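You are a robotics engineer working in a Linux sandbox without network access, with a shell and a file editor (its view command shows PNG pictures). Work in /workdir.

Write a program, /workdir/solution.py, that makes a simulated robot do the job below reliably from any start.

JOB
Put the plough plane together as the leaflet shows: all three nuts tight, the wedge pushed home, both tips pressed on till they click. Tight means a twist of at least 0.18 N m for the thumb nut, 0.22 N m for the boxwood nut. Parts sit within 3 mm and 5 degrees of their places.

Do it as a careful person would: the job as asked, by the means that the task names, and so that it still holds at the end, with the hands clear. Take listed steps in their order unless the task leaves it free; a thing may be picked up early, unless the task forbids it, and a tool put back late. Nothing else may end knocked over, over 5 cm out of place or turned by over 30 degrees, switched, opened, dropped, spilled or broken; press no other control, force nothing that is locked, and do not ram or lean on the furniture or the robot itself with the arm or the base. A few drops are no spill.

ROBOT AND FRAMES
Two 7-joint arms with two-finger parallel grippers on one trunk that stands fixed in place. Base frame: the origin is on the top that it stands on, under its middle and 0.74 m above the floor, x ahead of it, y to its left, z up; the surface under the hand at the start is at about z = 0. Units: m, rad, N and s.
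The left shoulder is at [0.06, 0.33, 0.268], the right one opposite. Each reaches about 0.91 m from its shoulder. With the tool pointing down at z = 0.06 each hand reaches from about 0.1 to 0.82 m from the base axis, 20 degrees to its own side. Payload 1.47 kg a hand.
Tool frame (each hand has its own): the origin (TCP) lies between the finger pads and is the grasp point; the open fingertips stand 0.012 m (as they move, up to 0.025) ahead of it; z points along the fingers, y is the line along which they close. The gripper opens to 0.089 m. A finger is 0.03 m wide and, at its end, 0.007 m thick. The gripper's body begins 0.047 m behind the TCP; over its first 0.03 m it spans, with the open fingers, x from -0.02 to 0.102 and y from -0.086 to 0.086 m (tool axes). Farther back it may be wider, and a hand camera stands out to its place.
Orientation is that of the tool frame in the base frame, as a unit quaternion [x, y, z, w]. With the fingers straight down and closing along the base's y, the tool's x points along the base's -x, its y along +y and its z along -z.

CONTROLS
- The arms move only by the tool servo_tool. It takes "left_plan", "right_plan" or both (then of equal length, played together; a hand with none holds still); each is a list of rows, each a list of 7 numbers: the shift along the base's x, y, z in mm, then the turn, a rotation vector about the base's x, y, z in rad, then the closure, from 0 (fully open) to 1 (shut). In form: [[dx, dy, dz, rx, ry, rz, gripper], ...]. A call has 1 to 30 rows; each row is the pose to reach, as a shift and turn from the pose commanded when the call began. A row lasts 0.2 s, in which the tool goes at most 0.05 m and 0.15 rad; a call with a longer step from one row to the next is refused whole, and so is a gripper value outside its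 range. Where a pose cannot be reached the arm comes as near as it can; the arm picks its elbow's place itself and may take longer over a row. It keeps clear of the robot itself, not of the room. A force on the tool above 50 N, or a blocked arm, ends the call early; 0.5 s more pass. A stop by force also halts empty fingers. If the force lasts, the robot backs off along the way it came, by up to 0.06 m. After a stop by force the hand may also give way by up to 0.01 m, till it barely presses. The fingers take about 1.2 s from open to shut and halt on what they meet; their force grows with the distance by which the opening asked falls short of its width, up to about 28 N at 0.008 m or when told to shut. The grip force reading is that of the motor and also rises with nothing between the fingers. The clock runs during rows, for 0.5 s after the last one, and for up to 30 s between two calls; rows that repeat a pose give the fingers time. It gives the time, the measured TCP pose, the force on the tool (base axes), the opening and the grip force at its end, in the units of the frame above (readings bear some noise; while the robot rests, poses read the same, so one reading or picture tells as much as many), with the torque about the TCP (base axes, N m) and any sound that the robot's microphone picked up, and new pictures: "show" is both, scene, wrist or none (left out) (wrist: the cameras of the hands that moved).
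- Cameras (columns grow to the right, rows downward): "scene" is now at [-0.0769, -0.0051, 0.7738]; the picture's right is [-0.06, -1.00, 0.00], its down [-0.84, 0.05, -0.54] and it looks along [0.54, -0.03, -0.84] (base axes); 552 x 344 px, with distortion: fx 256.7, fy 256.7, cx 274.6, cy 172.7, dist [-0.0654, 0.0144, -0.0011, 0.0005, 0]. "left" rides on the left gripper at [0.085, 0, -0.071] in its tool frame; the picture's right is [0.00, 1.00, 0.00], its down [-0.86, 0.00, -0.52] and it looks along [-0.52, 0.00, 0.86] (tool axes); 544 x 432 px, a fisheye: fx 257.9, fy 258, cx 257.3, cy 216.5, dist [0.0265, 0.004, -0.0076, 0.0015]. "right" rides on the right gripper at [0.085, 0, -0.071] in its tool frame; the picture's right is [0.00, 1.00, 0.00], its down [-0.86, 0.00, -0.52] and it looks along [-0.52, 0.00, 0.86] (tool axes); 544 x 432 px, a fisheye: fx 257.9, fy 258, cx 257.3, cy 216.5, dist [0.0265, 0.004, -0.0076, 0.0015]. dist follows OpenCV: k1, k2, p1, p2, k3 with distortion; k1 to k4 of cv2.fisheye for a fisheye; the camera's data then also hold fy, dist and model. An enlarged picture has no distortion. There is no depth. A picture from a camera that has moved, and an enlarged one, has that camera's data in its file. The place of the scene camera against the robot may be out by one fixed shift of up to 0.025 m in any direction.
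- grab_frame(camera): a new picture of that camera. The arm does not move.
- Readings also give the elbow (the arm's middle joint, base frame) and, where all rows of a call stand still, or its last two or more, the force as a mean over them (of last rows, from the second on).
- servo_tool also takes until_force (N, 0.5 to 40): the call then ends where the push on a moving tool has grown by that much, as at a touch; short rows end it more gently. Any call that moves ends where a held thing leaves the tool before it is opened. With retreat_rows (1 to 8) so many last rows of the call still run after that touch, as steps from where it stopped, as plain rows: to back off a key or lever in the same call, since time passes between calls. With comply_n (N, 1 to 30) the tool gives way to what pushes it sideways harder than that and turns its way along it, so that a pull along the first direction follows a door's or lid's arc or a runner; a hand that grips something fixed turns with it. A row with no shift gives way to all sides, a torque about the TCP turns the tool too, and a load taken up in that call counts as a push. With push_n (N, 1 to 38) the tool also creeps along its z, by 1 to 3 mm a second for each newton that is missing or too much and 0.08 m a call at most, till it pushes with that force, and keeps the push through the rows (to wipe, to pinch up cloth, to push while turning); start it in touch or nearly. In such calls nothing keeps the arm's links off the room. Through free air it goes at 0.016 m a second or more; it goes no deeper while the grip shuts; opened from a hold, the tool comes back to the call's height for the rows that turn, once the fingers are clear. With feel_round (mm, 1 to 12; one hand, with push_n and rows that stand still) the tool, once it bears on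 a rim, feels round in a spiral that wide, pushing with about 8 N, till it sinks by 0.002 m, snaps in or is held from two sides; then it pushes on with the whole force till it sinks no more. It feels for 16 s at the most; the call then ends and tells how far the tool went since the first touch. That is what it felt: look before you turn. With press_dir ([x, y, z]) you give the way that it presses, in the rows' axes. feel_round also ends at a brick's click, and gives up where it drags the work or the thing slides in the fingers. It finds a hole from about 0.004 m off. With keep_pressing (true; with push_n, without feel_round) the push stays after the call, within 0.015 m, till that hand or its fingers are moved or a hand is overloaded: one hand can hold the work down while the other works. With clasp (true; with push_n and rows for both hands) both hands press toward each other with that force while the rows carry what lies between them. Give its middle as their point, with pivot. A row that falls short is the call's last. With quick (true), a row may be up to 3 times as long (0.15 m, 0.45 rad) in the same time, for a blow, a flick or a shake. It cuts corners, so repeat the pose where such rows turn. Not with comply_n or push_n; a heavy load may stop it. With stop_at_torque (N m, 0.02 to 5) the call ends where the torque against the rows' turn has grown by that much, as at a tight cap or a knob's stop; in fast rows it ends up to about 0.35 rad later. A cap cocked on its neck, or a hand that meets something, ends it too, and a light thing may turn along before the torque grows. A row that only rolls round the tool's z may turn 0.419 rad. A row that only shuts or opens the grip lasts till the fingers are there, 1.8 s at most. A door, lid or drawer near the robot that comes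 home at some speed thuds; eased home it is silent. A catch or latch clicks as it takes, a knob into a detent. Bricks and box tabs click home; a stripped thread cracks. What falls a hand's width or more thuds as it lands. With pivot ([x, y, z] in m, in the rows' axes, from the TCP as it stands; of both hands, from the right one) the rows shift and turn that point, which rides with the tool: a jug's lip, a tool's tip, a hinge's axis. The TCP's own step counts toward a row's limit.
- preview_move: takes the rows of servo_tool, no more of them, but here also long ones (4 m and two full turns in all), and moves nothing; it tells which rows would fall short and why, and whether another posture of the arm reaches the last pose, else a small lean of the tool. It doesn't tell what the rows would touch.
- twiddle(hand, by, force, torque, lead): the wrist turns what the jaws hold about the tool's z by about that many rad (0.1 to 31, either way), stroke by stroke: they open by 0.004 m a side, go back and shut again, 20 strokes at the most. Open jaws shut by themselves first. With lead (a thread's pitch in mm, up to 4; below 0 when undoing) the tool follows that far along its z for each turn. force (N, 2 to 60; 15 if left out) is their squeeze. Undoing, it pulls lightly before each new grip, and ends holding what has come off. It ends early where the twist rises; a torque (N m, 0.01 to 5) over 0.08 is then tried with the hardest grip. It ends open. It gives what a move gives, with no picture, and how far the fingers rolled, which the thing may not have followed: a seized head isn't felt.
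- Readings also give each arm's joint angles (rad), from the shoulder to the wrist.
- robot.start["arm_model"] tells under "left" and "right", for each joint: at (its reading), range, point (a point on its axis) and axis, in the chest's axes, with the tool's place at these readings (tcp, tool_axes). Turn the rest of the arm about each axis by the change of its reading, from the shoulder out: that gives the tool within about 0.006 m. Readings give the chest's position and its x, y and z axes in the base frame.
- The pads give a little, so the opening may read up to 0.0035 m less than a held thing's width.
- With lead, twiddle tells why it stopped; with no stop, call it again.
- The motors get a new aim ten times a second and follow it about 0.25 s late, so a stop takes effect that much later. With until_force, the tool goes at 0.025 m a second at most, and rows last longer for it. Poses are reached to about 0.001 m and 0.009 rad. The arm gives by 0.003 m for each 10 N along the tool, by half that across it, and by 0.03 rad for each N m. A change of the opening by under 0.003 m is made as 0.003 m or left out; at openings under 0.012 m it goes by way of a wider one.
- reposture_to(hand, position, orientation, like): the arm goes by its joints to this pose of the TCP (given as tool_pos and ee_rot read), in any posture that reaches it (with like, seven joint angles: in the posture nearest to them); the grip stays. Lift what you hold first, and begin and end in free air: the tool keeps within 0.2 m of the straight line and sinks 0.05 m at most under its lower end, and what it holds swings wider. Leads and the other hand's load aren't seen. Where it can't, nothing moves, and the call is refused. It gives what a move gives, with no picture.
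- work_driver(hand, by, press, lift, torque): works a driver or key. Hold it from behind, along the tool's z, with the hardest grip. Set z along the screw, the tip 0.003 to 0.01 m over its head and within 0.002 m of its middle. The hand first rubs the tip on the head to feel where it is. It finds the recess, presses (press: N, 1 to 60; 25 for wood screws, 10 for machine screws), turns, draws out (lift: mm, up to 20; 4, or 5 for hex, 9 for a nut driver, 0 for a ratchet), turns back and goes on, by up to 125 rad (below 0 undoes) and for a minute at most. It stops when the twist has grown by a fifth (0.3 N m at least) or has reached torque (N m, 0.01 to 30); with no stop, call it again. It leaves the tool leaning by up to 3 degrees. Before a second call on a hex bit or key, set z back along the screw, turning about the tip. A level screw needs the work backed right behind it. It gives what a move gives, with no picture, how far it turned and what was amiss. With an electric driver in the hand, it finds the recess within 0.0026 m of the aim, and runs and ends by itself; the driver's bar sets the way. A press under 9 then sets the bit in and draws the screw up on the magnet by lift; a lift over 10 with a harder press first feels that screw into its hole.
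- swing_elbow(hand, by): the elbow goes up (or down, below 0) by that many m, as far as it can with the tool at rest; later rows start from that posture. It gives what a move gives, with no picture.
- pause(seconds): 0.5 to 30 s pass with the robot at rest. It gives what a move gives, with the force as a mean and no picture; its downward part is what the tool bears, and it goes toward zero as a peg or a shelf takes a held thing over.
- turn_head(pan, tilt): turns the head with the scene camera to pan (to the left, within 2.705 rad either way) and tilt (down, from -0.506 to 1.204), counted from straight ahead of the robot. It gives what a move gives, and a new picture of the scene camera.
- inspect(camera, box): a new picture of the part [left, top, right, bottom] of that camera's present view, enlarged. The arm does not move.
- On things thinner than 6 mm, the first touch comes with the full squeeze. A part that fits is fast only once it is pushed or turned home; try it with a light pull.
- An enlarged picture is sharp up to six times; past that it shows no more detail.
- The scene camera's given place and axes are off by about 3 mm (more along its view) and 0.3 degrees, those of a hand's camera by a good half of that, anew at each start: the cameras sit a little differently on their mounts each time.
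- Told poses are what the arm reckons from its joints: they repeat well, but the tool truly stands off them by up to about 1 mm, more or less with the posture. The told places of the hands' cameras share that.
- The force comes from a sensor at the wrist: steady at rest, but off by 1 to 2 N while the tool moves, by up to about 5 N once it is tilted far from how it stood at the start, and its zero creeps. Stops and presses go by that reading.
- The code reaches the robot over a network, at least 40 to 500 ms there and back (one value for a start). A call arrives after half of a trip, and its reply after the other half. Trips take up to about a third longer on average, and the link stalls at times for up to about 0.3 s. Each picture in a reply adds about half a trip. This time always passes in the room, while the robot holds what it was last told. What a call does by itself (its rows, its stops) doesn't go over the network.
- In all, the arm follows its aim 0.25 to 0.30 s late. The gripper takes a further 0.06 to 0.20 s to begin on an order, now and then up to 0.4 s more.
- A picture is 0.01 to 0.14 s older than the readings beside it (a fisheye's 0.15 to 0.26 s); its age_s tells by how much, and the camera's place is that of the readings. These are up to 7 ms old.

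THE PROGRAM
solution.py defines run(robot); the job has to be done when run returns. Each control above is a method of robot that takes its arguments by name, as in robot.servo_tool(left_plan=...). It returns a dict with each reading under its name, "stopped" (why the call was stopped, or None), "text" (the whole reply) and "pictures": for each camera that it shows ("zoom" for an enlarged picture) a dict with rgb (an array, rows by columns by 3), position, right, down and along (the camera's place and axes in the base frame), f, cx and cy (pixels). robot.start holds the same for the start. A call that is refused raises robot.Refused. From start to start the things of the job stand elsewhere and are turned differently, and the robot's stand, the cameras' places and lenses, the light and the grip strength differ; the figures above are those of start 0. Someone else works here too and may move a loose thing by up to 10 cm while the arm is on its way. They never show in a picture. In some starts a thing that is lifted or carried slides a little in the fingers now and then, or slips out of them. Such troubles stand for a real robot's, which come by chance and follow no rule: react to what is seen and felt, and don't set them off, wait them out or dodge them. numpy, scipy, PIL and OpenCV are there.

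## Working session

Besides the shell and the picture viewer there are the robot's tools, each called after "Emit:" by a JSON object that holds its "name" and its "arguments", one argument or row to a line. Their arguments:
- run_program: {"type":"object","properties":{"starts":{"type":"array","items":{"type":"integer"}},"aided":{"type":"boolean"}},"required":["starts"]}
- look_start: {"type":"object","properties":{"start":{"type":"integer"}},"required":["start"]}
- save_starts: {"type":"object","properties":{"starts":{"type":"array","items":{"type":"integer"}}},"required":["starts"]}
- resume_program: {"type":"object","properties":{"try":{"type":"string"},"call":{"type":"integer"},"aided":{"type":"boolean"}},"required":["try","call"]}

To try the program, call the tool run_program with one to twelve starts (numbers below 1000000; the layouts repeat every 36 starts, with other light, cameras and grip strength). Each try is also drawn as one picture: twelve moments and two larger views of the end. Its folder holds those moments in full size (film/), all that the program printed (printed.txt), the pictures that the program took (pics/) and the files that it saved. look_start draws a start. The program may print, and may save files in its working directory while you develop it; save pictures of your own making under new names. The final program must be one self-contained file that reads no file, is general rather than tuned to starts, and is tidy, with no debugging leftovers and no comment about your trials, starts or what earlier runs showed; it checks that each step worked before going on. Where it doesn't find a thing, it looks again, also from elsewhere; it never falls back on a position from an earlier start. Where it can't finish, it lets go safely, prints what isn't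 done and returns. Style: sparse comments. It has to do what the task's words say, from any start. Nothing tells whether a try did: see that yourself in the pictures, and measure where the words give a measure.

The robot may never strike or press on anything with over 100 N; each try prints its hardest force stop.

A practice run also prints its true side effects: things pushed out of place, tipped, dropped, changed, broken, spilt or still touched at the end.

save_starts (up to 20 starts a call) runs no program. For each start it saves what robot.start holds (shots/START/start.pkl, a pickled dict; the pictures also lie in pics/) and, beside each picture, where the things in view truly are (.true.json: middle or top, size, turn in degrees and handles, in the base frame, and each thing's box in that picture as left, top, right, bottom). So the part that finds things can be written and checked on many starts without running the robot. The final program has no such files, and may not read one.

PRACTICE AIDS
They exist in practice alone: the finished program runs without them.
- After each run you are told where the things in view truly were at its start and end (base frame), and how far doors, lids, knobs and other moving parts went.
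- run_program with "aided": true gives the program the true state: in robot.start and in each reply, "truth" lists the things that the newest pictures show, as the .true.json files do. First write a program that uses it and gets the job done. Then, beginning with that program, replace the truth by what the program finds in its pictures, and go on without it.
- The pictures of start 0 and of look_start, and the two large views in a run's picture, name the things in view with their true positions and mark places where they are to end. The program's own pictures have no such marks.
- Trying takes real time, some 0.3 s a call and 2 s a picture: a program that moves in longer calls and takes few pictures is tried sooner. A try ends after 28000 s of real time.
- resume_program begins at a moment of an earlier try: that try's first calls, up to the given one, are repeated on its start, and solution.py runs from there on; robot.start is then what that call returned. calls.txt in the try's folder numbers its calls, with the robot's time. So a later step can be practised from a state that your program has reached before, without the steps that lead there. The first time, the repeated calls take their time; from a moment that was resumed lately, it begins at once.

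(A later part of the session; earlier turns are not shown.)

```bash
cd /workdir && cat dev/a_geom.py dev/b_arm.py dev/c_rig.py
```

```text
import cv2
import numpy as np
from scipy import ndimage
from scipy.spatial.transform import Rotation

HANDS = ("left", "right")
UP = np.array([0.0, 0.0, 1.0])
MM = 0.001
ROUND = np.arange(24) * np.pi / 12


class Failed(Exception):
    """A step did not work."""


class Missing(Failed):
    """A part is not where it was thought to be."""

    def __init__(self, part, what):
        super().__init__(f"the {part.kind.name} {what}")
        self.part = part


class Hopeless(Failed):
    """There is no point in trying again."""


# ---------------------------------------------------------------- geometry

def vec(*values):
    return np.array(values, float)


def norm(v):
    return np.linalg.norm(v, axis=-1)


def unit(v):
    v = np.asarray(v, float)
    return v / np.maximum(norm(v), 1e-12)[..., None]


def rot(v):
    return Rotation.from_rotvec(np.array(v, float)).as_matrix()


def rotvec(m):
    return Rotation.from_matrix(m).as_rotvec()


def wrap(a):
    return (a + np.pi) % (2 * np.pi) - np.pi


def heading(v):
    return np.arctan2(v[1], v[0])


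def level(a):
    return vec(np.cos(a), np.sin(a), 0)


class Pose:
    def __init__(self, p=(0, 0, 0), m=None):
        self.p = np.array(p, float)
        self.m = np.eye(3) if m is None else np.array(m, float)

    def __call__(self, points):
        return np.asarray(points, float) @ self.m.T + self.p

    def __mul__(self, other):
        return Pose(self(other.p), self.m @ other.m)

    def inv(self):
        return Pose(-self.m.T @ self.p, self.m.T)

    def shifted(self, d):
        return Pose(self.p + d, self.m)

    def turned(self, w, about=None):
        about = self.p if about is None else about
        return Pose(about + rot(w) @ (self.p - about), rot(w) @ self.m)

    def toward(self, other, t):
        return Pose(self.p + t * (other.p - self.p), rot(t * rotvec(other.m @ self.m.T)) @ self.m)

    def gap(self, other):
        return norm(other.p - self.p), norm(rotvec(other.m @ self.m.T))

    @property
    def yaw(self):
        return np.arctan2(self.m[1, 0] - self.m[0, 1], self.m[0, 0] + self.m[1, 1])

    @property
    def tilt(self):
        return np.arccos(min(1.0, abs(self.m[2, 2])))


def flat(p, yaw=0.0):
    return Pose(p, rot(UP * yaw))


def pointing(yaw, lean=0.0):
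    """Tool axes with the camera toward `yaw` and the fingers leant that way by `lean`."""
    return rot(UP * yaw) @ rot([0, -lean, 0]) @ np.diag([1.0, -1.0, -1.0])


def grid(xs, ys, zs):
    return np.stack(np.meshgrid(xs, ys, zs, indexing="ij"), -1).reshape(-1, 3).astype(float)


# ---------------------------------------------------------------- the robot's body and the room

OPEN = 0.089
CAMERA = Pose([0.08504, 0, -0.07027], [[0, -0.8559, -0.5172], [1, 0, 0], [0, -0.5172, 0.8559]])


def finger_reach(width):
    """How far the fingertips stand ahead of the TCP at this opening."""
    side = 0.0355 - (OPEN - width) / 2
    return np.sqrt(0.055 ** 2 - side ** 2) - 0.030


def hand_balls(width):
    """The gripper as rows of x, y, z, radius in the tool frame."""
    tip, half = finger_reach(width), width / 2
    groups = [(grid([-.012, -.004, .004, .012], [-half - .0035, half + .0035], tip - vec(.003, .010, .019, .03)), .0038),
              (grid([-.0045, .0045], [-half - .009, half + .009], tip - vec(.017, .027)), .0052),
              (grid([-.008, .008], [-half - .011, half + .011], tip - vec(.042, .052)), .0095),
              (grid([0], [-half - .022, half + .022], [tip - .062]), .020),
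              (grid([-.012, .012], [-.024, 0, .024], [-.061]), .014),
              (grid([0], [-.04, .04], [-.08]), .026),
              (grid([0], [-.02, .02], [-.085, -.12]), .038),
              (grid([-.045, .05], [0], [-.095]), .022),
              (grid([.087], [0], [-.082]), .024)]
    return np.vstack([np.c_[p, np.full(len(p), r)] for p, r in groups])


class Arm:
    """Kinematics of one arm, for many postures at once."""

    def __init__(self, model, chest, side):
        self.at = np.array(model["at"])
        self.low, self.high = np.array(model["range"]).T
        self.points = np.array(model["point"]) + chest
        self.axes = unit(model["axis"])
        self.cross = np.array([np.cross(a, np.eye(3)).T for a in self.axes])
        self.tool = Pose(np.array(model["tcp"]) + chest, Rotation.from_matrix(np.array(model["tool_axes"]).T).as_matrix())
        self.side = side
        self.shoulder, top, elbow, wrist, flange = self.points[[1, 2, 3, 4, 6]]
        out = self.axes * side
        upper = unit(top - self.shoulder)
        fore = self.axes[4] * np.sign(self.axes[4] @ (wrist - elbow))
        knee = wrist - fore * (fore @ (wrist - elbow))
        z = self.tool.m[:, 2]
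        s = self.shoulder
        balls = [(0, s - .22 * UP, .07), (0, s - .14 * UP, .055), (0, s - .07 * UP, .06), (1, s, .062),
                 (2, s - .08 * out[1], .06), (2, s - .05 * out[1] + .09 * upper, .06), (2, s + .17 * upper, .052),
                 (3, s + .22 * upper + .03 * out[3], .052), (3, elbow + .075 * out[3], .055), (4, elbow, .055),
                 (4, knee, .055), (4, knee + .07 * fore, .05), (4, knee + .14 * fore, .048),
                 (5, knee + .2 * fore + .015 * out[5], .046), (5, knee + .27 * fore + .045 * out[5], .04),
                 (5, wrist + .04 * out[5], .048), (6, wrist, .048), (6, flange - .10 * z, .052),
                 (6, flange - .05 * z, .045), (6, flange, .043)]
        self.links = [b[0] for b in balls]
        self.centres = np.array([b[1] for b in balls])
        self.radii = np.array([b[2] for b in balls])

    def frames(self, q):
        a = np.atleast_2d(q) - self.at
        k = self.cross
        turns = np.eye(3) + np.sin(a)[..., None, None] * k + (1 - np.cos(a))[..., None, None] * (k @ k)
        shifts = self.points - np.einsum("njab,jb->nja", turns, self.points)
        m, t = [np.tile(np.eye(3), (len(a), 1, 1))], [np.zeros((len(a), 3))]
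        for j in range(7):
            t.append(t[-1] + np.einsum("nab,nb->na", m[-1], shifts[:, j]))
            m.append(m[-1] @ turns[:, j])
        return np.stack(m, 1), np.stack(t, 1)

    def forward(self, q):
        m, t = self.frames(q)
        return m[:, 7] @ self.tool.p + t[:, 7], m[:, 7] @ self.tool.m

    def solve(self, q, p, m, steps=25, hold=()):
        """Least-change inverse kinematics, as the servo does it; the joints in `hold` stay."""
        q = np.array(np.atleast_2d(q), float)
        for step in range(steps + 1):
            fm, ft = self.frames(q)
            here = fm[:, 7] @ self.tool.p + ft[:, 7]
            turn = Rotation.from_matrix(m @ (fm[:, 7] @ self.tool.m).transpose(0, 2, 1)).as_rotvec()
            miss = np.c_[p - here, 0.3 * turn]
            if step == steps or norm(miss).max() < 2e-4:
                return q, norm(miss)
            axes = np.einsum("njab,jb->nja", fm[:, :7], self.axes)
            origins = np.einsum("njab,jb->nja", fm[:, :7], self.points) + ft[:, :7]
            jac = np.concatenate([np.cross(axes, here[:, None] - origins), 0.3 * axes], 2)
            jac[:, list(hold)] = 0
            dq = (jac @ np.linalg.solve(jac.transpose(0, 2, 1) @ jac + 1e-4 * np.eye(6), miss[..., None]))[..., 0]
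            q += dq / np.maximum(1, np.abs(dq).max(1, keepdims=True) / 0.4)

    def postures(self, poses, swivel=0.0):
        """Elbow-up postures for these poses, and which of them are sound."""
        p, m = np.array([x.p for x in poses]), np.array([x.m for x in poses])
        d = p - 0.2 * m[:, :, 2] - self.shoulder
        bearing = np.arctan2(d[:, 1], d[:, 0])
        q = np.tile(vec(0, 0.2, 0, 2.0, 0, 1.0, 0), (len(p), 1))
        q[:, 0] = -self.side * bearing - 0.8 * swivel
        q[:, 2] = swivel
        q[:, 6] = -self.side * wrap(bearing - np.arctan2(m[:, 1, 0] + m[:, 0, 1], m[:, 0, 0] - m[:, 1, 1]))
        q, miss = self.solve(q, p, m, hold=[2])
        q[:, 6] = wrap(q[:, 6])
        return q, (miss < 1e-3) & self.within(q)

    def within(self, q):
        return ((q > self.low + 0.06) & (q < self.high - 0.06)).all(-1) & (q[..., 3] > 0.62)

    def balls(self, q):
        m, t = self.frames(q)
        return np.einsum("nkab,kb->nka", m[:, self.links], self.centres) + t[:, self.links]


def box_distance(points, pose, low, high):
    d = pose.inv()(points)
    d = np.maximum(np.array(low) - d, d - np.array(high))
    return norm(np.maximum(d, 0)) + np.minimum(d.max(-1), 0)


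def rod_distance(points, a, b, radius):
    a, b = np.array(a, float), np.array(b, float)
    t = np.clip((points - a) @ (b - a) / ((b - a) @ (b - a)), 0, 1)
    return norm(points - a - t[..., None] * (b - a)) - radius


def drum_distance(points, centre, radius, height):
    d = points - centre
    d = np.stack([norm(d[..., :2]) - radius, d[..., 2] - height], -1)
    return norm(np.maximum(d, 0)) + np.minimum(d.max(-1), 0)


class Room:
    """What stands on and round the table."""

    def __init__(self):
        self.fence = self.rack = self.leaflet = None
        self.parts = []

    def shapes(self, *skip):
        fixed = [(FENCE, self.fence), (RACK, self.rack), (LEAFLET, self.leaflet), (MAST, Pose())]
        return [(shape, pose) for shape, pose in fixed if pose is not None and shape not in skip] + [
            (part.kind.shape, part.pose) for part in self.parts if part not in skip]

    def far_things(self, points):
        """Distance to the head's mast, the walls and the leaflet."""
        mast = [drum_distance(points, np.zeros(3), .053, .05), drum_distance(points, np.zeros(3), .046, .09),
                box_distance(points, Pose(), [-.13, -.027, .08], [.076, .027, .105])]
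        d = [np.min(mast, 0) + 0.006, rod_distance(points, [0, 0, .1], [-.17, 0, .75], .025), points[..., 0] + 0.28]
        if self.fence is not None:
            d.append(WALL - self.fence.inv()(points)[..., 1])
        if self.leaflet is not None:
            x, y, z = np.moveaxis(self.leaflet.inv()(points), -1, 0)
            slope = -y * np.cos(LEAFLET_LEAN) + z * np.sin(LEAFLET_LEAN)
            face = np.stack([np.abs(x) - .215, slope, z - .267], -1)
            d.append(norm(np.maximum(face, 0)) + np.minimum(face.max(-1), 0))
        return np.min(d, 0)

    def near_things(self, points, skip=None, table=True):
        """Distance to the table, the jig, the rack and the parts."""
        d = [points[..., 2] + (0 if table else 1)]
        if self.fence is not None:
            d += [box_distance(points, self.fence, low, high) for low, high in FENCE_BOXES]
            d += [drum_distance(points, self.fence([x, 0, 0]), .008, ARM_TOP) for x in (-ARM_X, ARM_X)]
        if self.rack is not None:
            d += [box_distance(points, self.rack, low, high) for low, high in RACK_BOXES]
            d += [drum_distance(points, self.rack(peg.p * [1, 1, 0]), .0073, .023) for peg in PEGS]
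        d += [part.distance(points) for part in self.parts if part is not skip and not part.held]
        return np.min(d, 0)


class Rig:
    """The robot, with moves that are checked against the room before they are made."""

    def __init__(self, robot):
        self.robot = robot
        self.state = dict(robot.start)
        chest = np.array(self.state["chest position"])
        self.arms = {h: Arm(self.state["arm_model"][h], chest, side) for h, side in zip(HANDS, (1, -1))}
        self.room = Room()
        self.aim = {h: self.reading(h) for h in HANDS}
        self.closure = {h: 0.0 for h in HANDS}
        self.load = {h: np.zeros((0, 4)) for h in HANDS}
        self.lens = {name: View(picture) for name, picture in self.state["pictures"].items()}
        self.lens_error = {name: np.zeros(3) for name in self.lens}
        self.least_width = {h: -1.0 for h in HANDS}
        self.resting = {h: (arm.centres[:4], arm.radii[:4]) for h, arm in self.arms.items()}

    def call(self, name, **arguments):
        try:
            reply = getattr(self.robot, name)(**arguments)
        except self.robot.Refused as refusal:
            raise Failed(f"{name} was refused: {refusal}")
        if "left_tool_pos" in reply:
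            self.state = dict(reply)
        debug_call(self, name, arguments, reply)  #DBG
        return reply

    def reading(self, h):
        return Pose(self.state[h + "_tool_pos"], Rotation.from_quat(self.state[h + "_ee_rot"]).as_matrix())

    def pose(self, h):
        """Where the tool was last sent, which is steadier than its reading."""
        return self.aim[h]

    def joints(self, h):
        return np.array(self.state[h + "_joint angles"])

    def width(self, h):
        return self.state[h + "_grip_width"]

    def force(self, h):
        return np.array(self.state[h + "_force"])

    def row(self, h, pose, width=None):
        if width is not None:
            self.closure[h] = float(np.clip(1 - width / OPEN, 0, 1))
        here = self.pose(h)
        return [*map(float, (pose.p - here.p) / MM), *map(float, rotvec(pose.m @ here.m.T)), self.closure[h]]

    def servo(self, h, rows, **options):
        here = self.pose(h)
        reply = self.call("servo_tool", **{h + "_plan": rows}, **options)
        self.aim[h] = here.turned(rows[-1][3:6]).shifted(np.array(rows[-1][:3]) * MM)
        off, angle = self.aim[h].gap(self.reading(h))
        if reply["stopped"] or "push_n" in options or off > 0.015 or angle > 0.05:
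            self.aim[h] = self.reading(h)
        self.check_hold(h)
        return reply

    def check_hold(self, h):
        if self.width(h) < self.least_width[h]:
            raise Failed("the part slipped out of the fingers")

    def follow(self, h, poses, **options):
        while poses:
            here = self.pose(h)
            count = next((i for i, x in enumerate(poses[:30]) if here.gap(x)[1] > 2.8), 30)
            lead = steps(here, poses[0], 0.048, 0.145)
            batch, poses = (lead + poses[1:count])[:30], (lead + poses[1:count])[30:] + poses[count:]
            reply = self.servo(h, [self.row(h, x) for x in batch], **options)
            if reply["stopped"]:
                break
        return reply

    def move(self, h, goal, step=0.04, rest=0, **options):
        return self.follow(h, steps(self.pose(h), goal, step) + [goal] * rest, **options)

    def shift(self, h, by, **options):
        return self.move(h, self.pose(h).shifted(by), **options)

    def grip(self, h, width):
        return self.servo(h, [self.row(h, self.pose(h), width)])

    def view(self, h, picture):
        """A hand camera's picture; its place also tells the tool's place better than the plain reading does."""
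        view, tool = View(picture), self.reading(h)
        tool = self.aim[h] = tool.shifted(view.pose.p - tool(CAMERA.p))
        view.pose = view.pose.shifted(tool.m @ self.lens_error[h])
        view.blockers = [(hand_shape(self.width(h)), tool)]
        return view

    def zoom(self, camera, point, size):
        """An enlarged picture that takes in `size` round a point."""
        lens = self.lens[camera]
        lens.pose = self.pose(camera) * CAMERA if camera in HANDS else lens.told.shifted(self.lens_error[camera])
        frame = vec(*lens.rgb.shape[1::-1])
        half = np.minimum(size / 2 / lens.pixel(point), frame / 2)
        middle = np.clip(lens.project(point), half, frame - half)
        picture = self.call("inspect", camera=camera, box=[int(x) for x in (*(middle - half), *(middle + half))])["pictures"]["zoom"]
        debug_picture(self, camera, picture)  #DBG
        if camera in HANDS:
            return self.view(camera, picture)
        view = View(picture)
        view.pose = view.pose.shifted(self.lens_error[camera])
        return view

    def turn_head(self, pan, tilt):
        self.lens["scene"] = View(self.call("turn_head", pan=pan, tilt=tilt)["pictures"]["scene"])

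    def balls(self, hands=HANDS):
        """The arms and the sockets behind their feet, as far as they may hide something."""
        sockets = [[*self.arms[h].shoulder[:2] - [0.08, 0], 0.05, 0.07] for h in HANDS]
        return np.vstack([sockets, *(np.c_[self.body(h)] for h in hands)])

    def hand_points(self, h, p, m, width=None, laden=True):
        balls = hand_balls(self.width(h) if width is None else width)
        balls = np.vstack([balls, self.load[h]]) if laden else balls
        return np.einsum("nab,kb->nka", m, balls[:, :3]) + p[:, None], balls[:, 3]

    def body(self, h):
        here = self.pose(h)
        points, radii = self.hand_points(h, here.p[None], here.m[None])
        return np.vstack([self.arms[h].balls(self.joints(h))[0], points[0]]), np.r_[self.arms[h].radii, radii]

    def clearance(self, h, q, width=None, other=True):
        """Least room to spare for each posture, leaving out the small things that the fingers work among.

        The other arm counts as it stands or, without `other`, as it will when it is parked.
        """
        arm = self.arms[h]
        links = arm.balls(q)
        hand, radii = self.hand_points(h, *arm.forward(q), width)
        points, radii = np.concatenate([links[:, 4:], hand], 1), np.r_[arm.radii[4:], radii]
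        room = [(self.room.far_things(points) - radii).min(1),
                (self.room.near_things(links[:, 7:]) - arm.radii[7:]).min(1)]
        outer = 12
        own = norm(points[:, outer:, None] - links[:, None, :7]) - radii[outer:, None] - arm.radii[:7]
        room.append(own.min((1, 2)))
        centres, sizes = self.body(opposite(h)) if other else self.resting[opposite(h)]
        big = sizes > 0.007
        room.append((norm(points[:, :, None] - centres[big]) - radii[:, None] - sizes[big]).min((1, 2)) - 0.01)
        return np.min(room, 0)

    def way_clearance(self, h, p, m):
        points, radii = self.hand_points(h, p, m)
        return (self.room.near_things(points) - radii).min()

    def hand_clearance(self, h, p, m, width, skip=None):
        """Room to spare between the bare hand and what stands on the table."""
        points, radii = self.hand_points(h, p, m, width, False)
        return (self.room.near_things(points, skip, False) - radii).min(1)

    def trace(self, h, q, poses):
        """The postures that the servo would pass through, or None if it would fall short."""
        arm, out = self.arms[h], []
        for x in poses:
            new, miss = arm.solve(q, x.p, x.m[None], steps=5)
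            if miss[0] > 1e-3 or not arm.within(new)[0] or np.abs(new - q).max() > 0.6:
                return None
            q = new
            out.append(new[0])
        return np.array(out)

    def safe(self, h, q, margin=0.012):
        if q is None:
            return False
        now = self.clearance(h, self.joints(h))[0]
        return self.clearance(h, q).min() >= min(margin, now - 0.006)

    def raised(self, h, pose, height):
        """The pose lifted until hand and load are this high, and stepped aside where it is cramped there."""
        points, radii = self.hand_points(h, pose.p[None], pose.m[None])
        lift = max(0.0, height - (points[0, :, 2] - radii).min())
        for asides in ([np.zeros(3)], [level(a) * d for d in (.02, .05, .1) for a in ROUND[::3]]):
            options = [pose.shifted(UP * lift + aside) for aside in asides]
            q, sound = self.arms[h].postures(options)
            cost = np.where(sound, norm(np.array(asides)) + 6 * np.maximum(0, 0.028 - self.clearance(h, q)), 9)
            if cost.min() == 0:
                break
        return options[int(np.argmin(cost))]

    def climb(self, h, low, high):
        """Steps between a pose among the things and one above them, or None if they would brush something."""
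        first = low.shifted(UP * np.clip(high.p[2] - low.p[2], 0, 0.012))
        if norm((high.p - low.p)[:2]) < 1e-6:
            return steps(low, high)
        path = steps(first, high, 0.008)
        if self.way_clearance(h, np.array([x.p for x in path]), np.array([x.m for x in path])) > 0.001:
            return steps(low, first) + steps(first, high, 0.03)

    def plan(self, h, goal, then=()):
        """Legs that lead clear of everything to the goal, in a posture that also allows the poses in `then`."""
        arm, here, q0 = self.arms[h], self.pose(h), self.joints(h)
        sequel = [x for a, b in zip([goal, *then], then) for x in steps(a, b, 0.03, 0.3)]
        if here.gap(goal)[0] < 0.09 and here.gap(goal)[1] < 0.5 and norm((goal.p - here.p)[:2]) < 0.015:
            path = steps(here, goal)
            if self.safe(h, self.trace(h, q0, path + sequel)):
                return [("servo", path)]
        starts, ends = {}, {}
        for height in (.05, .14, .22, .3):
            start, end = self.raised(h, here, height), self.raised(h, goal, height)
            rise, fall = self.climb(h, here, start), self.climb(h, goal, end)
            first = rise and self.trace(h, q0, rise)
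            if rise and self.safe(h, first):
                starts[height] = start, rise, first[-1]
            if fall:
                ends[height] = end, fall[-2::-1] + [goal]
        pairs = sorted(((a, b) for a in starts for b in ends), key=lambda pair: sum(pair) + 0.1 * abs(pair[0] - pair[1]))
        for by_joints in (False, True):
            for a, b in pairs:
                (start, rise, q), (end, fall) = starts[a], ends[b]
                for swivel in (0.0, 0.45, -0.45, 0.9) if by_joints else (0.0,):
                    q1, sound = arm.postures([end], swivel)
                    if not sound[0]:
                        continue
                    sweep = np.linspace(q, q1[0], 60)
                    p, m = arm.forward(sweep)
                    t = np.linspace(0, 1, len(p))[:, None]
                    line = start.p + t * (end.p - start.p)
                    if by_joints:
                        if (self.way_clearance(h, p, m) > 0.04 and norm(p - line).max() < 0.19 and self.safe(h, sweep, 0.015)
                                and self.safe(h, self.trace(h, q1, fall + sequel))):
                            return [("servo", rise), ("joints", end, q1[0]), ("servo", fall)]
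                        continue
                    for track in (line, p + (1 - t) * (start.p - p[0])):
                        track[:, 2] = np.maximum(track[:, 2], line[:, 2])
                        if self.way_clearance(h, track, m) < 0.012:
                            continue
                        path = rise + thinned([Pose(*x) for x in zip(track, m)]) + fall
                        trace = self.trace(h, q0, path + sequel)
                        if self.safe(h, trace) and abs(trace[len(path) - 1, 2]) < 0.9:
                            return [("servo", path)]
        return None

    def travel(self, h, goal, then=(), legs=None):
        for attempt in range(3):
            legs = legs if legs and not attempt else self.plan(h, goal, then)
            if legs is None:
                raise Failed(f"the {h} arm has no clear way")
            for kind, *leg in legs:
                if kind == "joints":
                    reply = self.call("reposture_to", hand=h, position=leg[0].p.tolist(), like=leg[1].tolist(),
                                      orientation=Rotation.from_matrix(leg[0].m).as_quat().tolist())
                    self.aim[h] = self.reading(h)
                    self.check_hold(h)
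                elif len(legs) == 1 or self.pose(h).gap(leg[0][-1])[0] > 0.003:
                    reply = self.follow(h, leg[0])
                else:
                    continue
                if reply["stopped"]:
                    break
            off, angle = self.reading(h).gap(goal)
            if off < 0.004 and angle < 0.03:
                return
        raise Failed(f"the {h} hand did not arrive")


def opposite(h):
    return HANDS[h == "left"]


def steps(a, b, step=0.045, turn=0.135):
    off, angle = a.gap(b)
    n = int(np.ceil(max(off / step, angle / turn, 1e-6)))
    return [a.toward(b, i / n) for i in range(1, n + 1)]


def thinned(poses):
    """The same path in even steps that each fit one row."""
    cost = np.cumsum([0] + [max(np.array(a.gap(b)) / (0.044, 0.132)) + 1e-9 for a, b in zip(poses, poses[1:])])
    marks = np.interp(np.linspace(0, cost[-1], int(cost[-1]) + 2)[1:], cost, np.arange(len(poses)))
    return [poses[min(int(t), len(poses) - 2)].toward(poses[min(int(t), len(poses) - 2) + 1], t - min(int(t), len(poses) - 2))
            for t in marks]
```

```bash
cd /workdir && cat dev/d_shape.py dev/e_parts.py dev/g_plan.py
```

```text
# ---------------------------------------------------------------- shapes and their fit to pictures

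class Shape:
    """Faces that hide what lies behind them and edges that show in a picture; sizes are given in mm."""

    def __init__(self):
        self.faces, self.edges = [], []

    def face(self, *corners):
        c = np.array(corners) * MM
        self.faces += [(c[0], a, b) for a, b in zip(c[1:], c[2:])]

    def edge(self, a, b, n1, n2, sharp=True):
        self.edges.append([np.array(a) * MM, np.array(b) * MM, unit(n1), unit(n2), np.full(3, float(sharp))])

    def prism(self, outline, z0, z1, foot=True):
        """An upright prism on an anticlockwise outline."""
        low, high = (np.c_[outline, np.full(len(outline), float(z))] for z in (z0, z1))
        sides = unit(np.cross(np.roll(low, -1, 0) - low, UP))
        for i in range(len(low)):
            k = (i + 1) % len(low)
            self.face(low[i], low[k], high[k], high[i])
            self.face(high.mean(0), high[i], high[k])
            self.face(low.mean(0), low[k], low[i])
            self.edge(high[i], high[k], sides[i], UP)
            self.edge(low[i], high[i], sides[i], sides[i - 1], sides[i] @ sides[i - 1] < 0.8)
            if foot:
                self.edge(low[i], low[k], sides[i], -UP)
        return self

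    def box(self, x0, x1, y0, y1, z0, z1, foot=True):
        return self.prism([(x0, y0), (x1, y0), (x1, y1), (x0, y1)], z0, z1, foot)

    def lathe(self, profile, x=0.0, y=0.0, faint=(), n=32):
        """A turned part; its profile of (radius, height) runs up the outside and over the top."""
        out = np.array([level(a) for a in np.arange(n) * 2 * np.pi / n])
        mid = unit(out + np.roll(out, -1, 0))
        rings = [out * r * 1.003 + [x, y, z] for r, z in profile]
        normals = [unit(mid * (z1 - z0) - UP * (r1 - r0)) for (r0, z0), (r1, z1) in zip(profile, profile[1:])]
        for j, ring in enumerate(rings):
            for i in range(n):
                k = (i + 1) % n
                if j < len(normals):
                    self.face(ring[i], ring[k], rings[j + 1][k], rings[j + 1][i])
                    if profile[j + 1][1] > profile[j][1] + 0.05:
                        self.edge(ring[i], rings[j + 1][i], normals[j][i], normals[j][i - 1], False)
                if profile[j][0] > 0:
                    self.edge(ring[i], ring[k], normals[max(j - 1, 0)][i], normals[min(j, len(normals) - 1)][i], j not in faint)
        return self

    def mark(self, points, normal):
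        """A closed line on a face."""
        for a, b in zip(points, np.roll(points, -1, 0)):
            self.edge(a, b, normal, normal)
        return self

    def bore(self, x, y, z, radius):
        return self.mark([level(a) * radius * 1.003 + [x, y, z] for a in np.arange(32) * np.pi / 16], UP)

    def done(self):
        self.faces, self.edges = np.array(self.faces), np.array(self.edges)
        return self

    def samples(self, eye, spacing):
        """Points and directions along the edges that can show from `eye`."""
        a, b, n1, n2, sharp = self.edges.transpose(1, 0, 2)
        view = unit(eye - (a + b) / 2)
        f1, f2 = (view * n1).sum(1), (view * n2).sum(1)
        shows = ((f1 * f2 < 0) | ((sharp[:, 0] > 0) & (np.maximum(f1, f2) > 0.1))) & (norm(b - a) > 1e-5)
        counts = np.where(shows, np.maximum(1, np.round(norm(b - a) / spacing)), 0).astype(int)
        index = np.repeat(np.arange(len(a)), counts)
        t = (np.arange(len(index)) - np.repeat(np.cumsum(counts) - counts, counts) + 0.5) / counts[index]
        self.picked = index, t  #DBG
        return a[index] + t[:, None] * (b - a)[index], unit(b - a)[index]


def hidden(eye, points, faces, slack=0.0004):
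    """Which points lie behind one of the triangles."""
    a, b, c = (faces - eye).transpose(1, 0, 2)
    volume = (a * np.cross(b, c)).sum(1)
    keep = np.abs(volume) > 1e-14
    planes = [(np.cross(u, v)[keep] / volume[keep, None]).astype(np.float32) for u, v in ((a, b), (b, c), (c, a))]
    d = points - eye
    d = (d * (1 - slack / norm(d))[:, None]).astype(np.float32)
    u, v, w = (d @ x.T for x in planes)
    return ((u >= 0) & (v >= 0) & (w >= 0) & (u + v + w > 1)).any(1)


class View:
    """A picture with its camera."""

    def __init__(self, picture, blockers=()):
        self.rgb = picture["rgb"]
        axes = Rotation.from_matrix(np.array([picture["right"], picture["down"], picture["along"]]).T).as_matrix()
        self.told = self.pose = Pose(picture["position"], axes)
        self.f = vec(picture["f"], picture.get("fy", picture["f"]))
        self.centre = vec(picture["cx"], picture["cy"])
        self.model, self.dist = picture.get("model"), picture.get("dist")
        self.blockers = list(blockers)
        self.cache = {}

    def project(self, points):
        v = self.pose.inv()(points)
        n = v[..., :2] / np.maximum(v[..., 2:], 1e-3)
        r = np.maximum(norm(n), 1e-9)[..., None]
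        if self.model == "fisheye":
            a = np.arctan(r)
            n = n / r * a * (1 + sum(k * a ** (2 * i + 2) for i, k in enumerate(self.dist)))
        elif self.model:
            r = np.minimum(r, 1.6)
            n = n * (1 + self.dist[0] * r ** 2 + self.dist[1] * r ** 4)
        return n * self.f + self.centre

    def inside(self, uv, border=2):
        height, width = self.rgb.shape[:2]
        ok = ((uv >= border) & (uv <= vec(width, height) - 1 - border)).all(-1)
        return ok & (norm(uv - self.centre) < 265) if self.model == "fisheye" else ok

    def pixel(self, point):
        """The size of a pixel at this point."""
        v = self.pose.inv()(point)
        return (norm(v) if self.model == "fisheye" else v[2]) / self.f[0]

    def gradients(self):
        if "gradients" not in self.cache:
            image = cv2.GaussianBlur(self.rgb.astype(np.float32), (0, 0), 1.1)
            grey = image.mean(2, keepdims=True)
            image = grey + 2.0 * (image - grey)
            scale = 16 * np.sqrt(cv2.GaussianBlur(grey, (0, 0), 6) + 10)[..., None]
            gx, gy = (cv2.Sobel(image, cv2.CV_32F, dx, 1 - dx, ksize=3) / scale for dx in (1, 0))
            self.cache["gradients"] = gx, gy, max(0.05, 2.5 * np.median(np.sqrt((gx ** 2 + gy ** 2).sum(2))))
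        return self.cache["gradients"]


class Outline:
    """A shape's edges in one view, and where the picture has edges across them."""

    def __init__(self, view, shape, pose, reach, others=(), focus=None):
        pixel = view.pixel(pose(shape.edges[:, 0].mean(0)))
        points, along = shape.samples(pose.inv()(view.pose.p), max(0.0008, 4 * pixel))
        points, along = pose(points), along @ pose.m.T
        uv = view.project(points)
        keep = view.inside(uv, 4)
        if focus is not None:
            keep &= focus(pose.inv()(points))
        for thing, place in [(shape, pose), *others, *view.blockers]:
            if keep.any():
                keep[keep] = ~hidden(place.inv()(view.pose.p), place.inv()(points[keep]), thing.faces)
        self.picked = [x[keep] for x in shape.picked]  #DBG
        self.view, self.points, self.uv, self.pixel = view, points[keep], uv[keep], pixel
        tangent = unit(view.project(self.points + 1e-4 * along[keep]) - self.uv)
        self.normal = tangent[:, ::-1] * [1, -1]
        self.pull = np.stack([((view.project(self.points + 1e-5 * e) - self.uv) * self.normal).sum(1) / 1e-5
                              for e in np.eye(3)], 1)
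        self.span = int(np.clip(1.2 * reach / pixel, 5, 150))
        offsets = np.arange(-self.span, self.span + 1)
        self.peak = self.where = np.zeros((0, len(offsets)))
        if not keep.any():
            return
        gx, gy, floor = view.gradients()
        across = alongside = 0
        for side in (-1.5, 0, 1.5):
            at = (self.uv + side * tangent)[:, None] + offsets[:, None] * self.normal[:, None]
            x, y = (cv2.remap(g, at.astype(np.float32), None, cv2.INTER_CUBIC) for g in (gx, gy))
            across = across + x * self.normal[:, :1, None] + y * self.normal[:, 1:, None]
            alongside = alongside + x * tangent[:, :1, None] + y * tangent[:, 1:, None]
        r, stray = norm(across) / 3, norm(alongside) / 3
        before, after = np.roll(r, 1, 1), np.roll(r, -1, 1)
        top = (r > before) & (r >= after) & (r > floor) & (stray < 0.5 * r) & (np.abs(offsets) < self.span)
        self.peak = top * r / (r + 3 * floor)
        self.where = offsets + top * 0.5 * (before - after) / np.minimum(before - 2 * r + after, -1e-6)

    def jacobian(self, about):
        return np.c_[self.pull, np.cross(self.points - about, self.pull)]

    def scores(self, shifts, tolerance):
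        """Edge evidence for each row of shifts (pixels along the normals)."""
        soft = ndimage.maximum_filter1d(self.peak, 2 * int(tolerance / 2) + 1, 1)
        soft = ndimage.gaussian_filter1d(soft, max(0.6, tolerance / 2), 1)
        index = np.clip(np.rint(shifts).astype(int) + self.span, 0, 2 * self.span)
        return soft[np.arange(len(soft)), index].sum(1)

    def match(self, shift, sigma):
        """The likely offset of each edge point, and the trust in it."""
        w = self.peak * np.exp(-0.5 * ((self.where - shift[:, None]) / sigma) ** 2)
        total = w.sum(1)
        return (w * self.where).sum(1) / np.maximum(total, 1e-9), total / (total + 0.15)

    def support(self):
        return ((self.peak > 0) & (np.abs(self.where) < max(1.3, 0.00025 / self.pixel))).any(1)


def settle(outlines, jacobians, prior, start, widest):
    """Least squares on the edges, with a window that narrows; `prior` is the spread of each unknown."""
    x = np.array(start, float)
    for share in (1, 0.7, 0.5, 0.35, 0.25, 0.15, 0, 0):
        a, b = np.diag(1 / np.array(prior) ** 2), np.zeros(len(x))
        for o, jac in zip(outlines, jacobians):
            sigma = max(1.2, 0.00015 / o.pixel, share * widest / o.pixel)
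            target, trust = o.match(jac @ x, sigma)
            weighted = jac.T * trust * 0.3 / max(1.0, 0.00015 / o.pixel) ** 2
            a, b = a + weighted @ jac, b + weighted @ target
        x = np.linalg.solve(a, b)
    return x, np.linalg.inv(a)


def fit(views, shape, pose, reach=0.004, spin=0.0, rise=0.0, rock=0.0, others=(), focus=None, axes=None):
    """The pose at which the shape's edges lie on the pictures' edges, and the share of them that do.

    The search covers `reach` sideways and `spin` in yaw; `rise` and `rock` are the spreads of height and tilt.
    """
    axes = np.eye(3) if axes is None else axes
    basis = np.kron(np.eye(2), axes)
    prior = np.maximum(vec(reach, reach, rise, rock, rock, spin), 1e-6)
    for stage in range(3):
        outlines = [Outline(v, shape, pose, 0.002, others, focus) for v in views]
        points = np.vstack([o.points for o in outlines])
        if len(points) < 12:
            return pose, 0.0
        about = points.mean(0) if spin else pose.p
        lever = np.sqrt((norm(points - about) ** 2).mean())
        start, cell = np.zeros(6), max(reach / 10, spin * lever / 10)
        if stage == 0:
            outlines = [Outline(v, shape, pose, 1.4 * reach + 1.5 * spin * lever, others, focus) for v in views]
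        outlines = [o for o in outlines if len(o.points)]
        jacobians = [o.jacobian(about) @ basis for o in outlines]
        if stage == 0:
            side = np.linspace(-reach, reach, 2 * int(round(reach / cell)) + 1)
            turns = np.linspace(-spin, spin, 2 * int(round(spin * lever / cell)) + 1)
            tries = np.insert(grid(side, side, turns), [2, 2, 2], 0, 1)
            start = tries[np.argmax(sum(o.scores(tries @ j.T, cell / o.pixel) for o, j in zip(outlines, jacobians)))]
        x, _ = settle(outlines, jacobians, prior, start, (1.5 * cell, 0.0005, 0.0003)[stage])
        x = basis @ x
        pose = pose.turned(x[3:], about).shifted(x[:3])
    support = np.concatenate([Outline(v, shape, pose, 0.001, others, focus).support() for v in views])
    return pose, support.mean() if len(support) >= 12 else 0.0


# ---------------------------------------------------------------- the parts, measured in mm

WALL = 0.456
LEAFLET_LEAN = 0.6
ARM_X = 0.060
ARM_TOP = 0.113
COLLAR_SEAT = 0.038
STOCK_SEAT = COLLAR_SEAT + 0.012
STOCK_TOP = STOCK_SEAT + 0.030
TIP_SEAT = 0.105
FENCE_BOXES = [([-.123, -.037, 0], [.123, .077, .020]), ([-.1, -.016, 0], [.1, .059, .038])]
RACK_BOXES = [([-.03, -.03, 0], [.14, .03, .008]), ([.105, -.026, 0], [.115, .026, .017])]
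PEGS = [Pose([x, 0, 0.017]) for x in (0, 0.055)]
POST = [(7.95, 38), (7.95, 79.5), (7.6, 80), (7.6, 100), (7.95, 101.1), (5.95, 105.1), (4.45, 105.1), (4.45, 113), (0, 113)]


def fence_shape():
    s = Shape().box(-122.4, 122.4, -36.1, 76.4, 0, 19.3).box(-100, 100, 13.8, 58.2, 19.3, 27.7)
    s.box(-100, 100, 40.3, 58.2, 27.7, 32.3, foot=False)
    for x in (-60, 60):
        s.box(x - 15.8, x + 15.8, -15.6, 15.8, 19.3, 38).lathe(POST, x, faint=(2, 3), n=20)
    return s.done()


def rack_shape():
    s = Shape().box(-30, 140, -30, 30, 0, 8).box(105, 115, -26, 26, 8, 17)
    for x in (0, 55):
        s.lathe([(7.25, 8), (7.25, 23), (0, 23)], x, n=20)
    return s.done()


def leaflet_shape():
    s, top = Shape(), 265
    corners = [(-210, 0, 0), (210, 0, 0), (210, top * np.tan(LEAFLET_LEAN), top), (-210, top * np.tan(LEAFLET_LEAN), top)]
    s.face(*corners)
    return s.mark(corners, [0, -np.cos(LEAFLET_LEAN), np.sin(LEAFLET_LEAN)]).done()


def stock_shape():
    s = Shape().box(-7.5, 7.5, -22, 22, 0, 27)
    s.prism([(-100, 22), (-100, -11), (-89, -22), (-7.5, -22), (-7.5, 22)], 0, 30)
    s.prism([(7.5, 22), (7.5, -22), (89, -22), (100, -11), (100, 22)], 0, 30)
    s.box(-98, -18, 22, 36, 13.5, 16.5).box(2, 98, 22, 36, 13.5, 16.5)
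    s.bore(-60, 2, 30, 8.4).bore(60, 2, 30, 8.4).lathe([(3, 27), (3, 39.2), (2.2, 40), (0, 40)], 0, -2, n=16)
    s.mark([(18, -22, 9), (40, -22, 9), (40, -22, 21), (18, -22, 21)], [0, -1, 0])
    return s.prism([(40, -22), (49.5, -32), (51.5, -30), (44, -22)], 10, 20).done()


def wedge_shape():
    head = [(36.8 + 10.3 * np.cos(a), 10.3 * np.sin(a)) for a in np.radians(np.arange(-150, 151, 30))]
    return Shape().prism([(-47, -4.2), (20.6, -9), (20.6, -6.2), *head, (20.6, 6.2), (20.6, 9), (-47, 4.2)], 0, 11).done()


def hand_shape(width):
    s, half, tip = Shape(), width / 2 / MM, finger_reach(width) / MM
    for side in (1, -1):
        for x, y0, y1, z0, z1 in ((15.3, -0.3, 7.3, tip - 38, tip + .3), (9.5, 7, 14, tip - 38, tip - 13), (17, 3, 32, -60, tip - 37)):
            s.box(-x, x, *sorted([side * (half + y0), side * (half + y1)]), z0, z1)
    return s.box(-31, 31, -50, 50, -100, -47).done()


def fingertip_shape(width):
    """The lines along which the hand's own camera sees the fingertips end."""
    s, half, tip = Shape().box(0, 1, 0, 1, -90, -89), width / 2 / MM, finger_reach(width) / MM
    s.edges = []
    for side in (1, -1):
        for ends in (((-12, 0, -.3), (12, 0, -.3)), ((-15, 0, 3), (-15, 0, 28)), ((15, 2.5, .3), (15, 6, .3)), ((15, 7.1, 1.5), (15, 7.1, 10))):
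            s.edge(*[(x + 0.7, side * (half + y), tip - z - 2.2) for x, y, z in ends], [1, 0, -1], [1, 0, -1])
    return s.done()


def ring(profile, faint=()):
    return Shape().lathe(profile + profile[:1] * (profile[0][0] > 0), faint=faint).done()


class Kind:
    """A kind of part: its shape, its bulk as boxes or a drum, and its grips.

    A grip is the point between the pads, the way the camera then faces (None: any), the width and the
    height of the fingertips, all in the part's own frame.
    """

    def __init__(self, name, colour, shape, grips, boxes=(), rough=()):
        self.name, self.shape, self.colour = name, shape, colour
        self.grips, self.rough = ([(vec(x, y, 0) * MM, yaw, width * MM, low * MM) for x, y, yaw, width, low in rows]
                                  for rows in (grips, rough))
        self.boxes = [(vec(*box[::2]) * MM, vec(*box[1::2]) * MM) for box in boxes]
        self.corners = corners = np.unique(shape.faces.reshape(-1, 3), axis=0)
        self.round = not boxes
        self.height = corners[:, 2].max()
        self.middle = (corners.min(0) + corners.max(0)) / 2
        self.radius = norm((corners - self.middle)[:, :2]).max()

    def distance(self, pose, points):
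        if self.round:
            local = pose.inv()(points) - self.middle
            d = np.stack([norm(local[..., :2]) - self.radius, np.abs(local[..., 2]) - self.height / 2], -1)
            return norm(np.maximum(d, 0)) + np.minimum(d.max(-1), 0)
        return np.min([box_distance(points, pose, low, high) for low, high in self.boxes], 0)

    def balls(self):
        if self.round:
            return np.array([[*self.middle, self.radius]])
        out = []
        for low, high in self.boxes:
            size = np.sort(high - low)[1]
            spots = [np.linspace(a + min(size, b - a) / 2, b - min(size, b - a) / 2, int(np.ceil((b - a) / size - 1e-6)))
                     for a, b in zip(low, high)]
            out += [[*p, size / 2] for p in grid(*spots)]
        return np.array(out)


QUARTER = np.pi / 2
COLLAR = Kind("spacer collar", "red", ring([(8.3, 0), (18.6, 0), (18.6, 11.3), (18.0, 12), (8.3, 12)]), [(0, 0, None, 37.2, 4.5)])
STOCK = Kind("stock", "red", stock_shape(), [(0, 0, 0, 44, 19), (0, 0, np.pi, 44, 19)],
             [(-100, 100, -22, 22, 0, 30), (-98, 98, 22, 36, 13, 17), (38, 52, -32, -22, 10, 20), (-3, 3, -5, 1, 30, 40)],
             [(0, -2, None, 6, 31.5)])
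STOP = Kind("depth stop", "brass", Shape().box(-6.8, 6.8, -17.7, 26, 0, 5.7).box(-21.7, 21.7, 26, 30.6, 0, 18).bore(0, 0, 5.7, 3.75).done(),
            [(0, 28.3, -QUARTER, 43.4, 5.5), (0, 28.3, 0, 4.6, 8), (0, 28.3, np.pi, 4.6, 8), (0, 28.3, QUARTER, 43.4, 5.5)],
            [(-7, 7, -18, 26, 0, 6), (-22, 22, 26, 31, 0, 18)])
THUMB = Kind("thumb nut", "brass", ring([(3.3, 0), (7, 0), (7, 5), (12.95, 5), (12.95, 15), (3.3, 15)]), [(0, 0, None, 25.8, 6)])
WASHER = Kind("brass washer", "brass", ring([(8.5, 0), (17.85, 0), (17.85, 4), (8.5, 4)]), [(0, 0, None, 35.6, -1)])
NUT = Kind("boxwood nut", "yellow", ring([(8.26, 0), (19.6, 0), (19.6, 2.5), (18.8, 4), (19.8, 10), (18.5, 14), (12, 16), (8.26, 16)], (4, 6)),
           [(0, 0, None, 39.4, 3)])
WEDGE = Kind("wedge", "dark", wedge_shape(), [(28, 0, np.pi, 20.6, 1.5), (28, 0, 0, 20.6, 1.5)], [(-47, -10, -7, 7, 0, 11), (-10, 47, -10, 10, 0, 11)],
             [(x, 0, side + skew, width + 36 * abs(skew), 1.5) for skew in (0, .45, -.45) for x, width in ((0, 16), (-30, 12)) for side in (0, np.pi)])
TIP = Kind("arm tip", "white", ring([(0, 0), (7.75, 0), (7.75, 10.8), (6, 14.9), (0, 17)], (2,)), [(0, 0, None, 15.4, 3)])
FENCE, RACK, LEAFLET = fence_shape(), rack_shape(), leaflet_shape()
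POST_SHAPE = Shape().lathe(POST, faint=(2, 3)).done()
MAST = Shape().lathe([(53, 0), (53, 46), (0, 46)], n=12).box(-125, 75, -26, 26, 81, 104).done()


class Part:
    def __init__(self, kind, pose):
        self.kind, self.pose = kind, pose
        self.held = self.fitted = False

    def distance(self, points):
        return self.kind.distance(self.pose, points)

    @property
    def middle(self):
        return self.pose(self.kind.middle)

    @property
    def corners(self):
        return self.pose(self.kind.corners)


# ---------------------------------------------------------------- choosing grips

SLACK = 0.008
STANCES = [(lean, 0) for lean in (0, .15, .3, .5, .7, .9, 1.1, -.25, -.5)] + [(0, edge) for edge in (.006, -.006, .011, -.011)]


class Grasp:
    """A hand and its pose in the frame of the part that it takes."""

    def __init__(self, hand, grip, yaw, lean, edge=0.0):
        point, _, self.width, low = grip
        m = pointing(yaw, lean)
        self.hand, self.grip, self.lean, self.askew = hand, grip, lean, abs(lean) + 50 * abs(edge)
        edge -= 0.015 * np.clip(lean / 0.8, -1, 1)
        height = low + (0.015 - abs(edge)) * abs(np.sin(lean))
        self.tool = Pose(point + UP * height - m @ [edge, 0, finger_reach(self.width)], m)


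def backed(pose, by=0.045):
    """The pose from which a hand comes down to this one."""
    return pose.shifted(unit(UP - pose.m[:, 2]) * by)


def rate(rig, h, poses, width, skip=None):
    """How awkward each pose is for this hand; infinite where it cannot go."""
    cost = np.full(len(poses), np.inf)
    p, m = np.array([x.p for x in poses]), np.array([x.m for x in poses])
    spare = np.minimum(*(rig.hand_clearance(h, p + unit(UP - m[:, :, 2]) * d, m, width, skip) for d in (0, 0.015)))
    for swivel in (0.0, 0.45, -0.45, 0.9):
        todo = np.flatnonzero((spare > 0) & (cost > 0.6 * abs(swivel) + 0.5))
        if len(todo):
            q, sound = rig.arms[h].postures([poses[i] for i in todo], swivel)
            todo, q = todo[sound], q[sound]
        if len(todo):
            room = rig.clearance(h, q, width, other=False)
            price = (0.12 * q[:, 6] ** 2 + 0.6 * abs(swivel) + 20 * np.maximum(0, 0.04 - room)
                     + 2 * np.maximum(0, 0.9 - q[:, 3]) + np.where(room < 0.014, np.inf, 0))
            cost[todo] = np.minimum(cost[todo], price)
    return cost + 300 * np.maximum(0, 0.005 - spare)


def grasps(rig, part, grips, stances, hands=HANDS):
    """The workable grasps on a part, each with its cost."""
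    out = []
    for h in hands:
        walled = 0.4 * (rig.room.fence.inv()(rig.arms[h].shoulder)[1] > 0.15)
        for rank, grip in enumerate(grips):
            options = [Grasp(h, grip, yaw, *stance) for yaw in (ROUND if grip[1] is None else [grip[1]]) for stance in stances]
            costs = rate(rig, h, [part.pose * g.tool for g in options], grip[2] + SLACK, part)
            out += [(cost + walled + 0.15 * rank + 1.5 * g.askew, g) for cost, g in zip(costs, options) if cost < np.inf]
    return sorted(out, key=lambda pair: pair[0])
```

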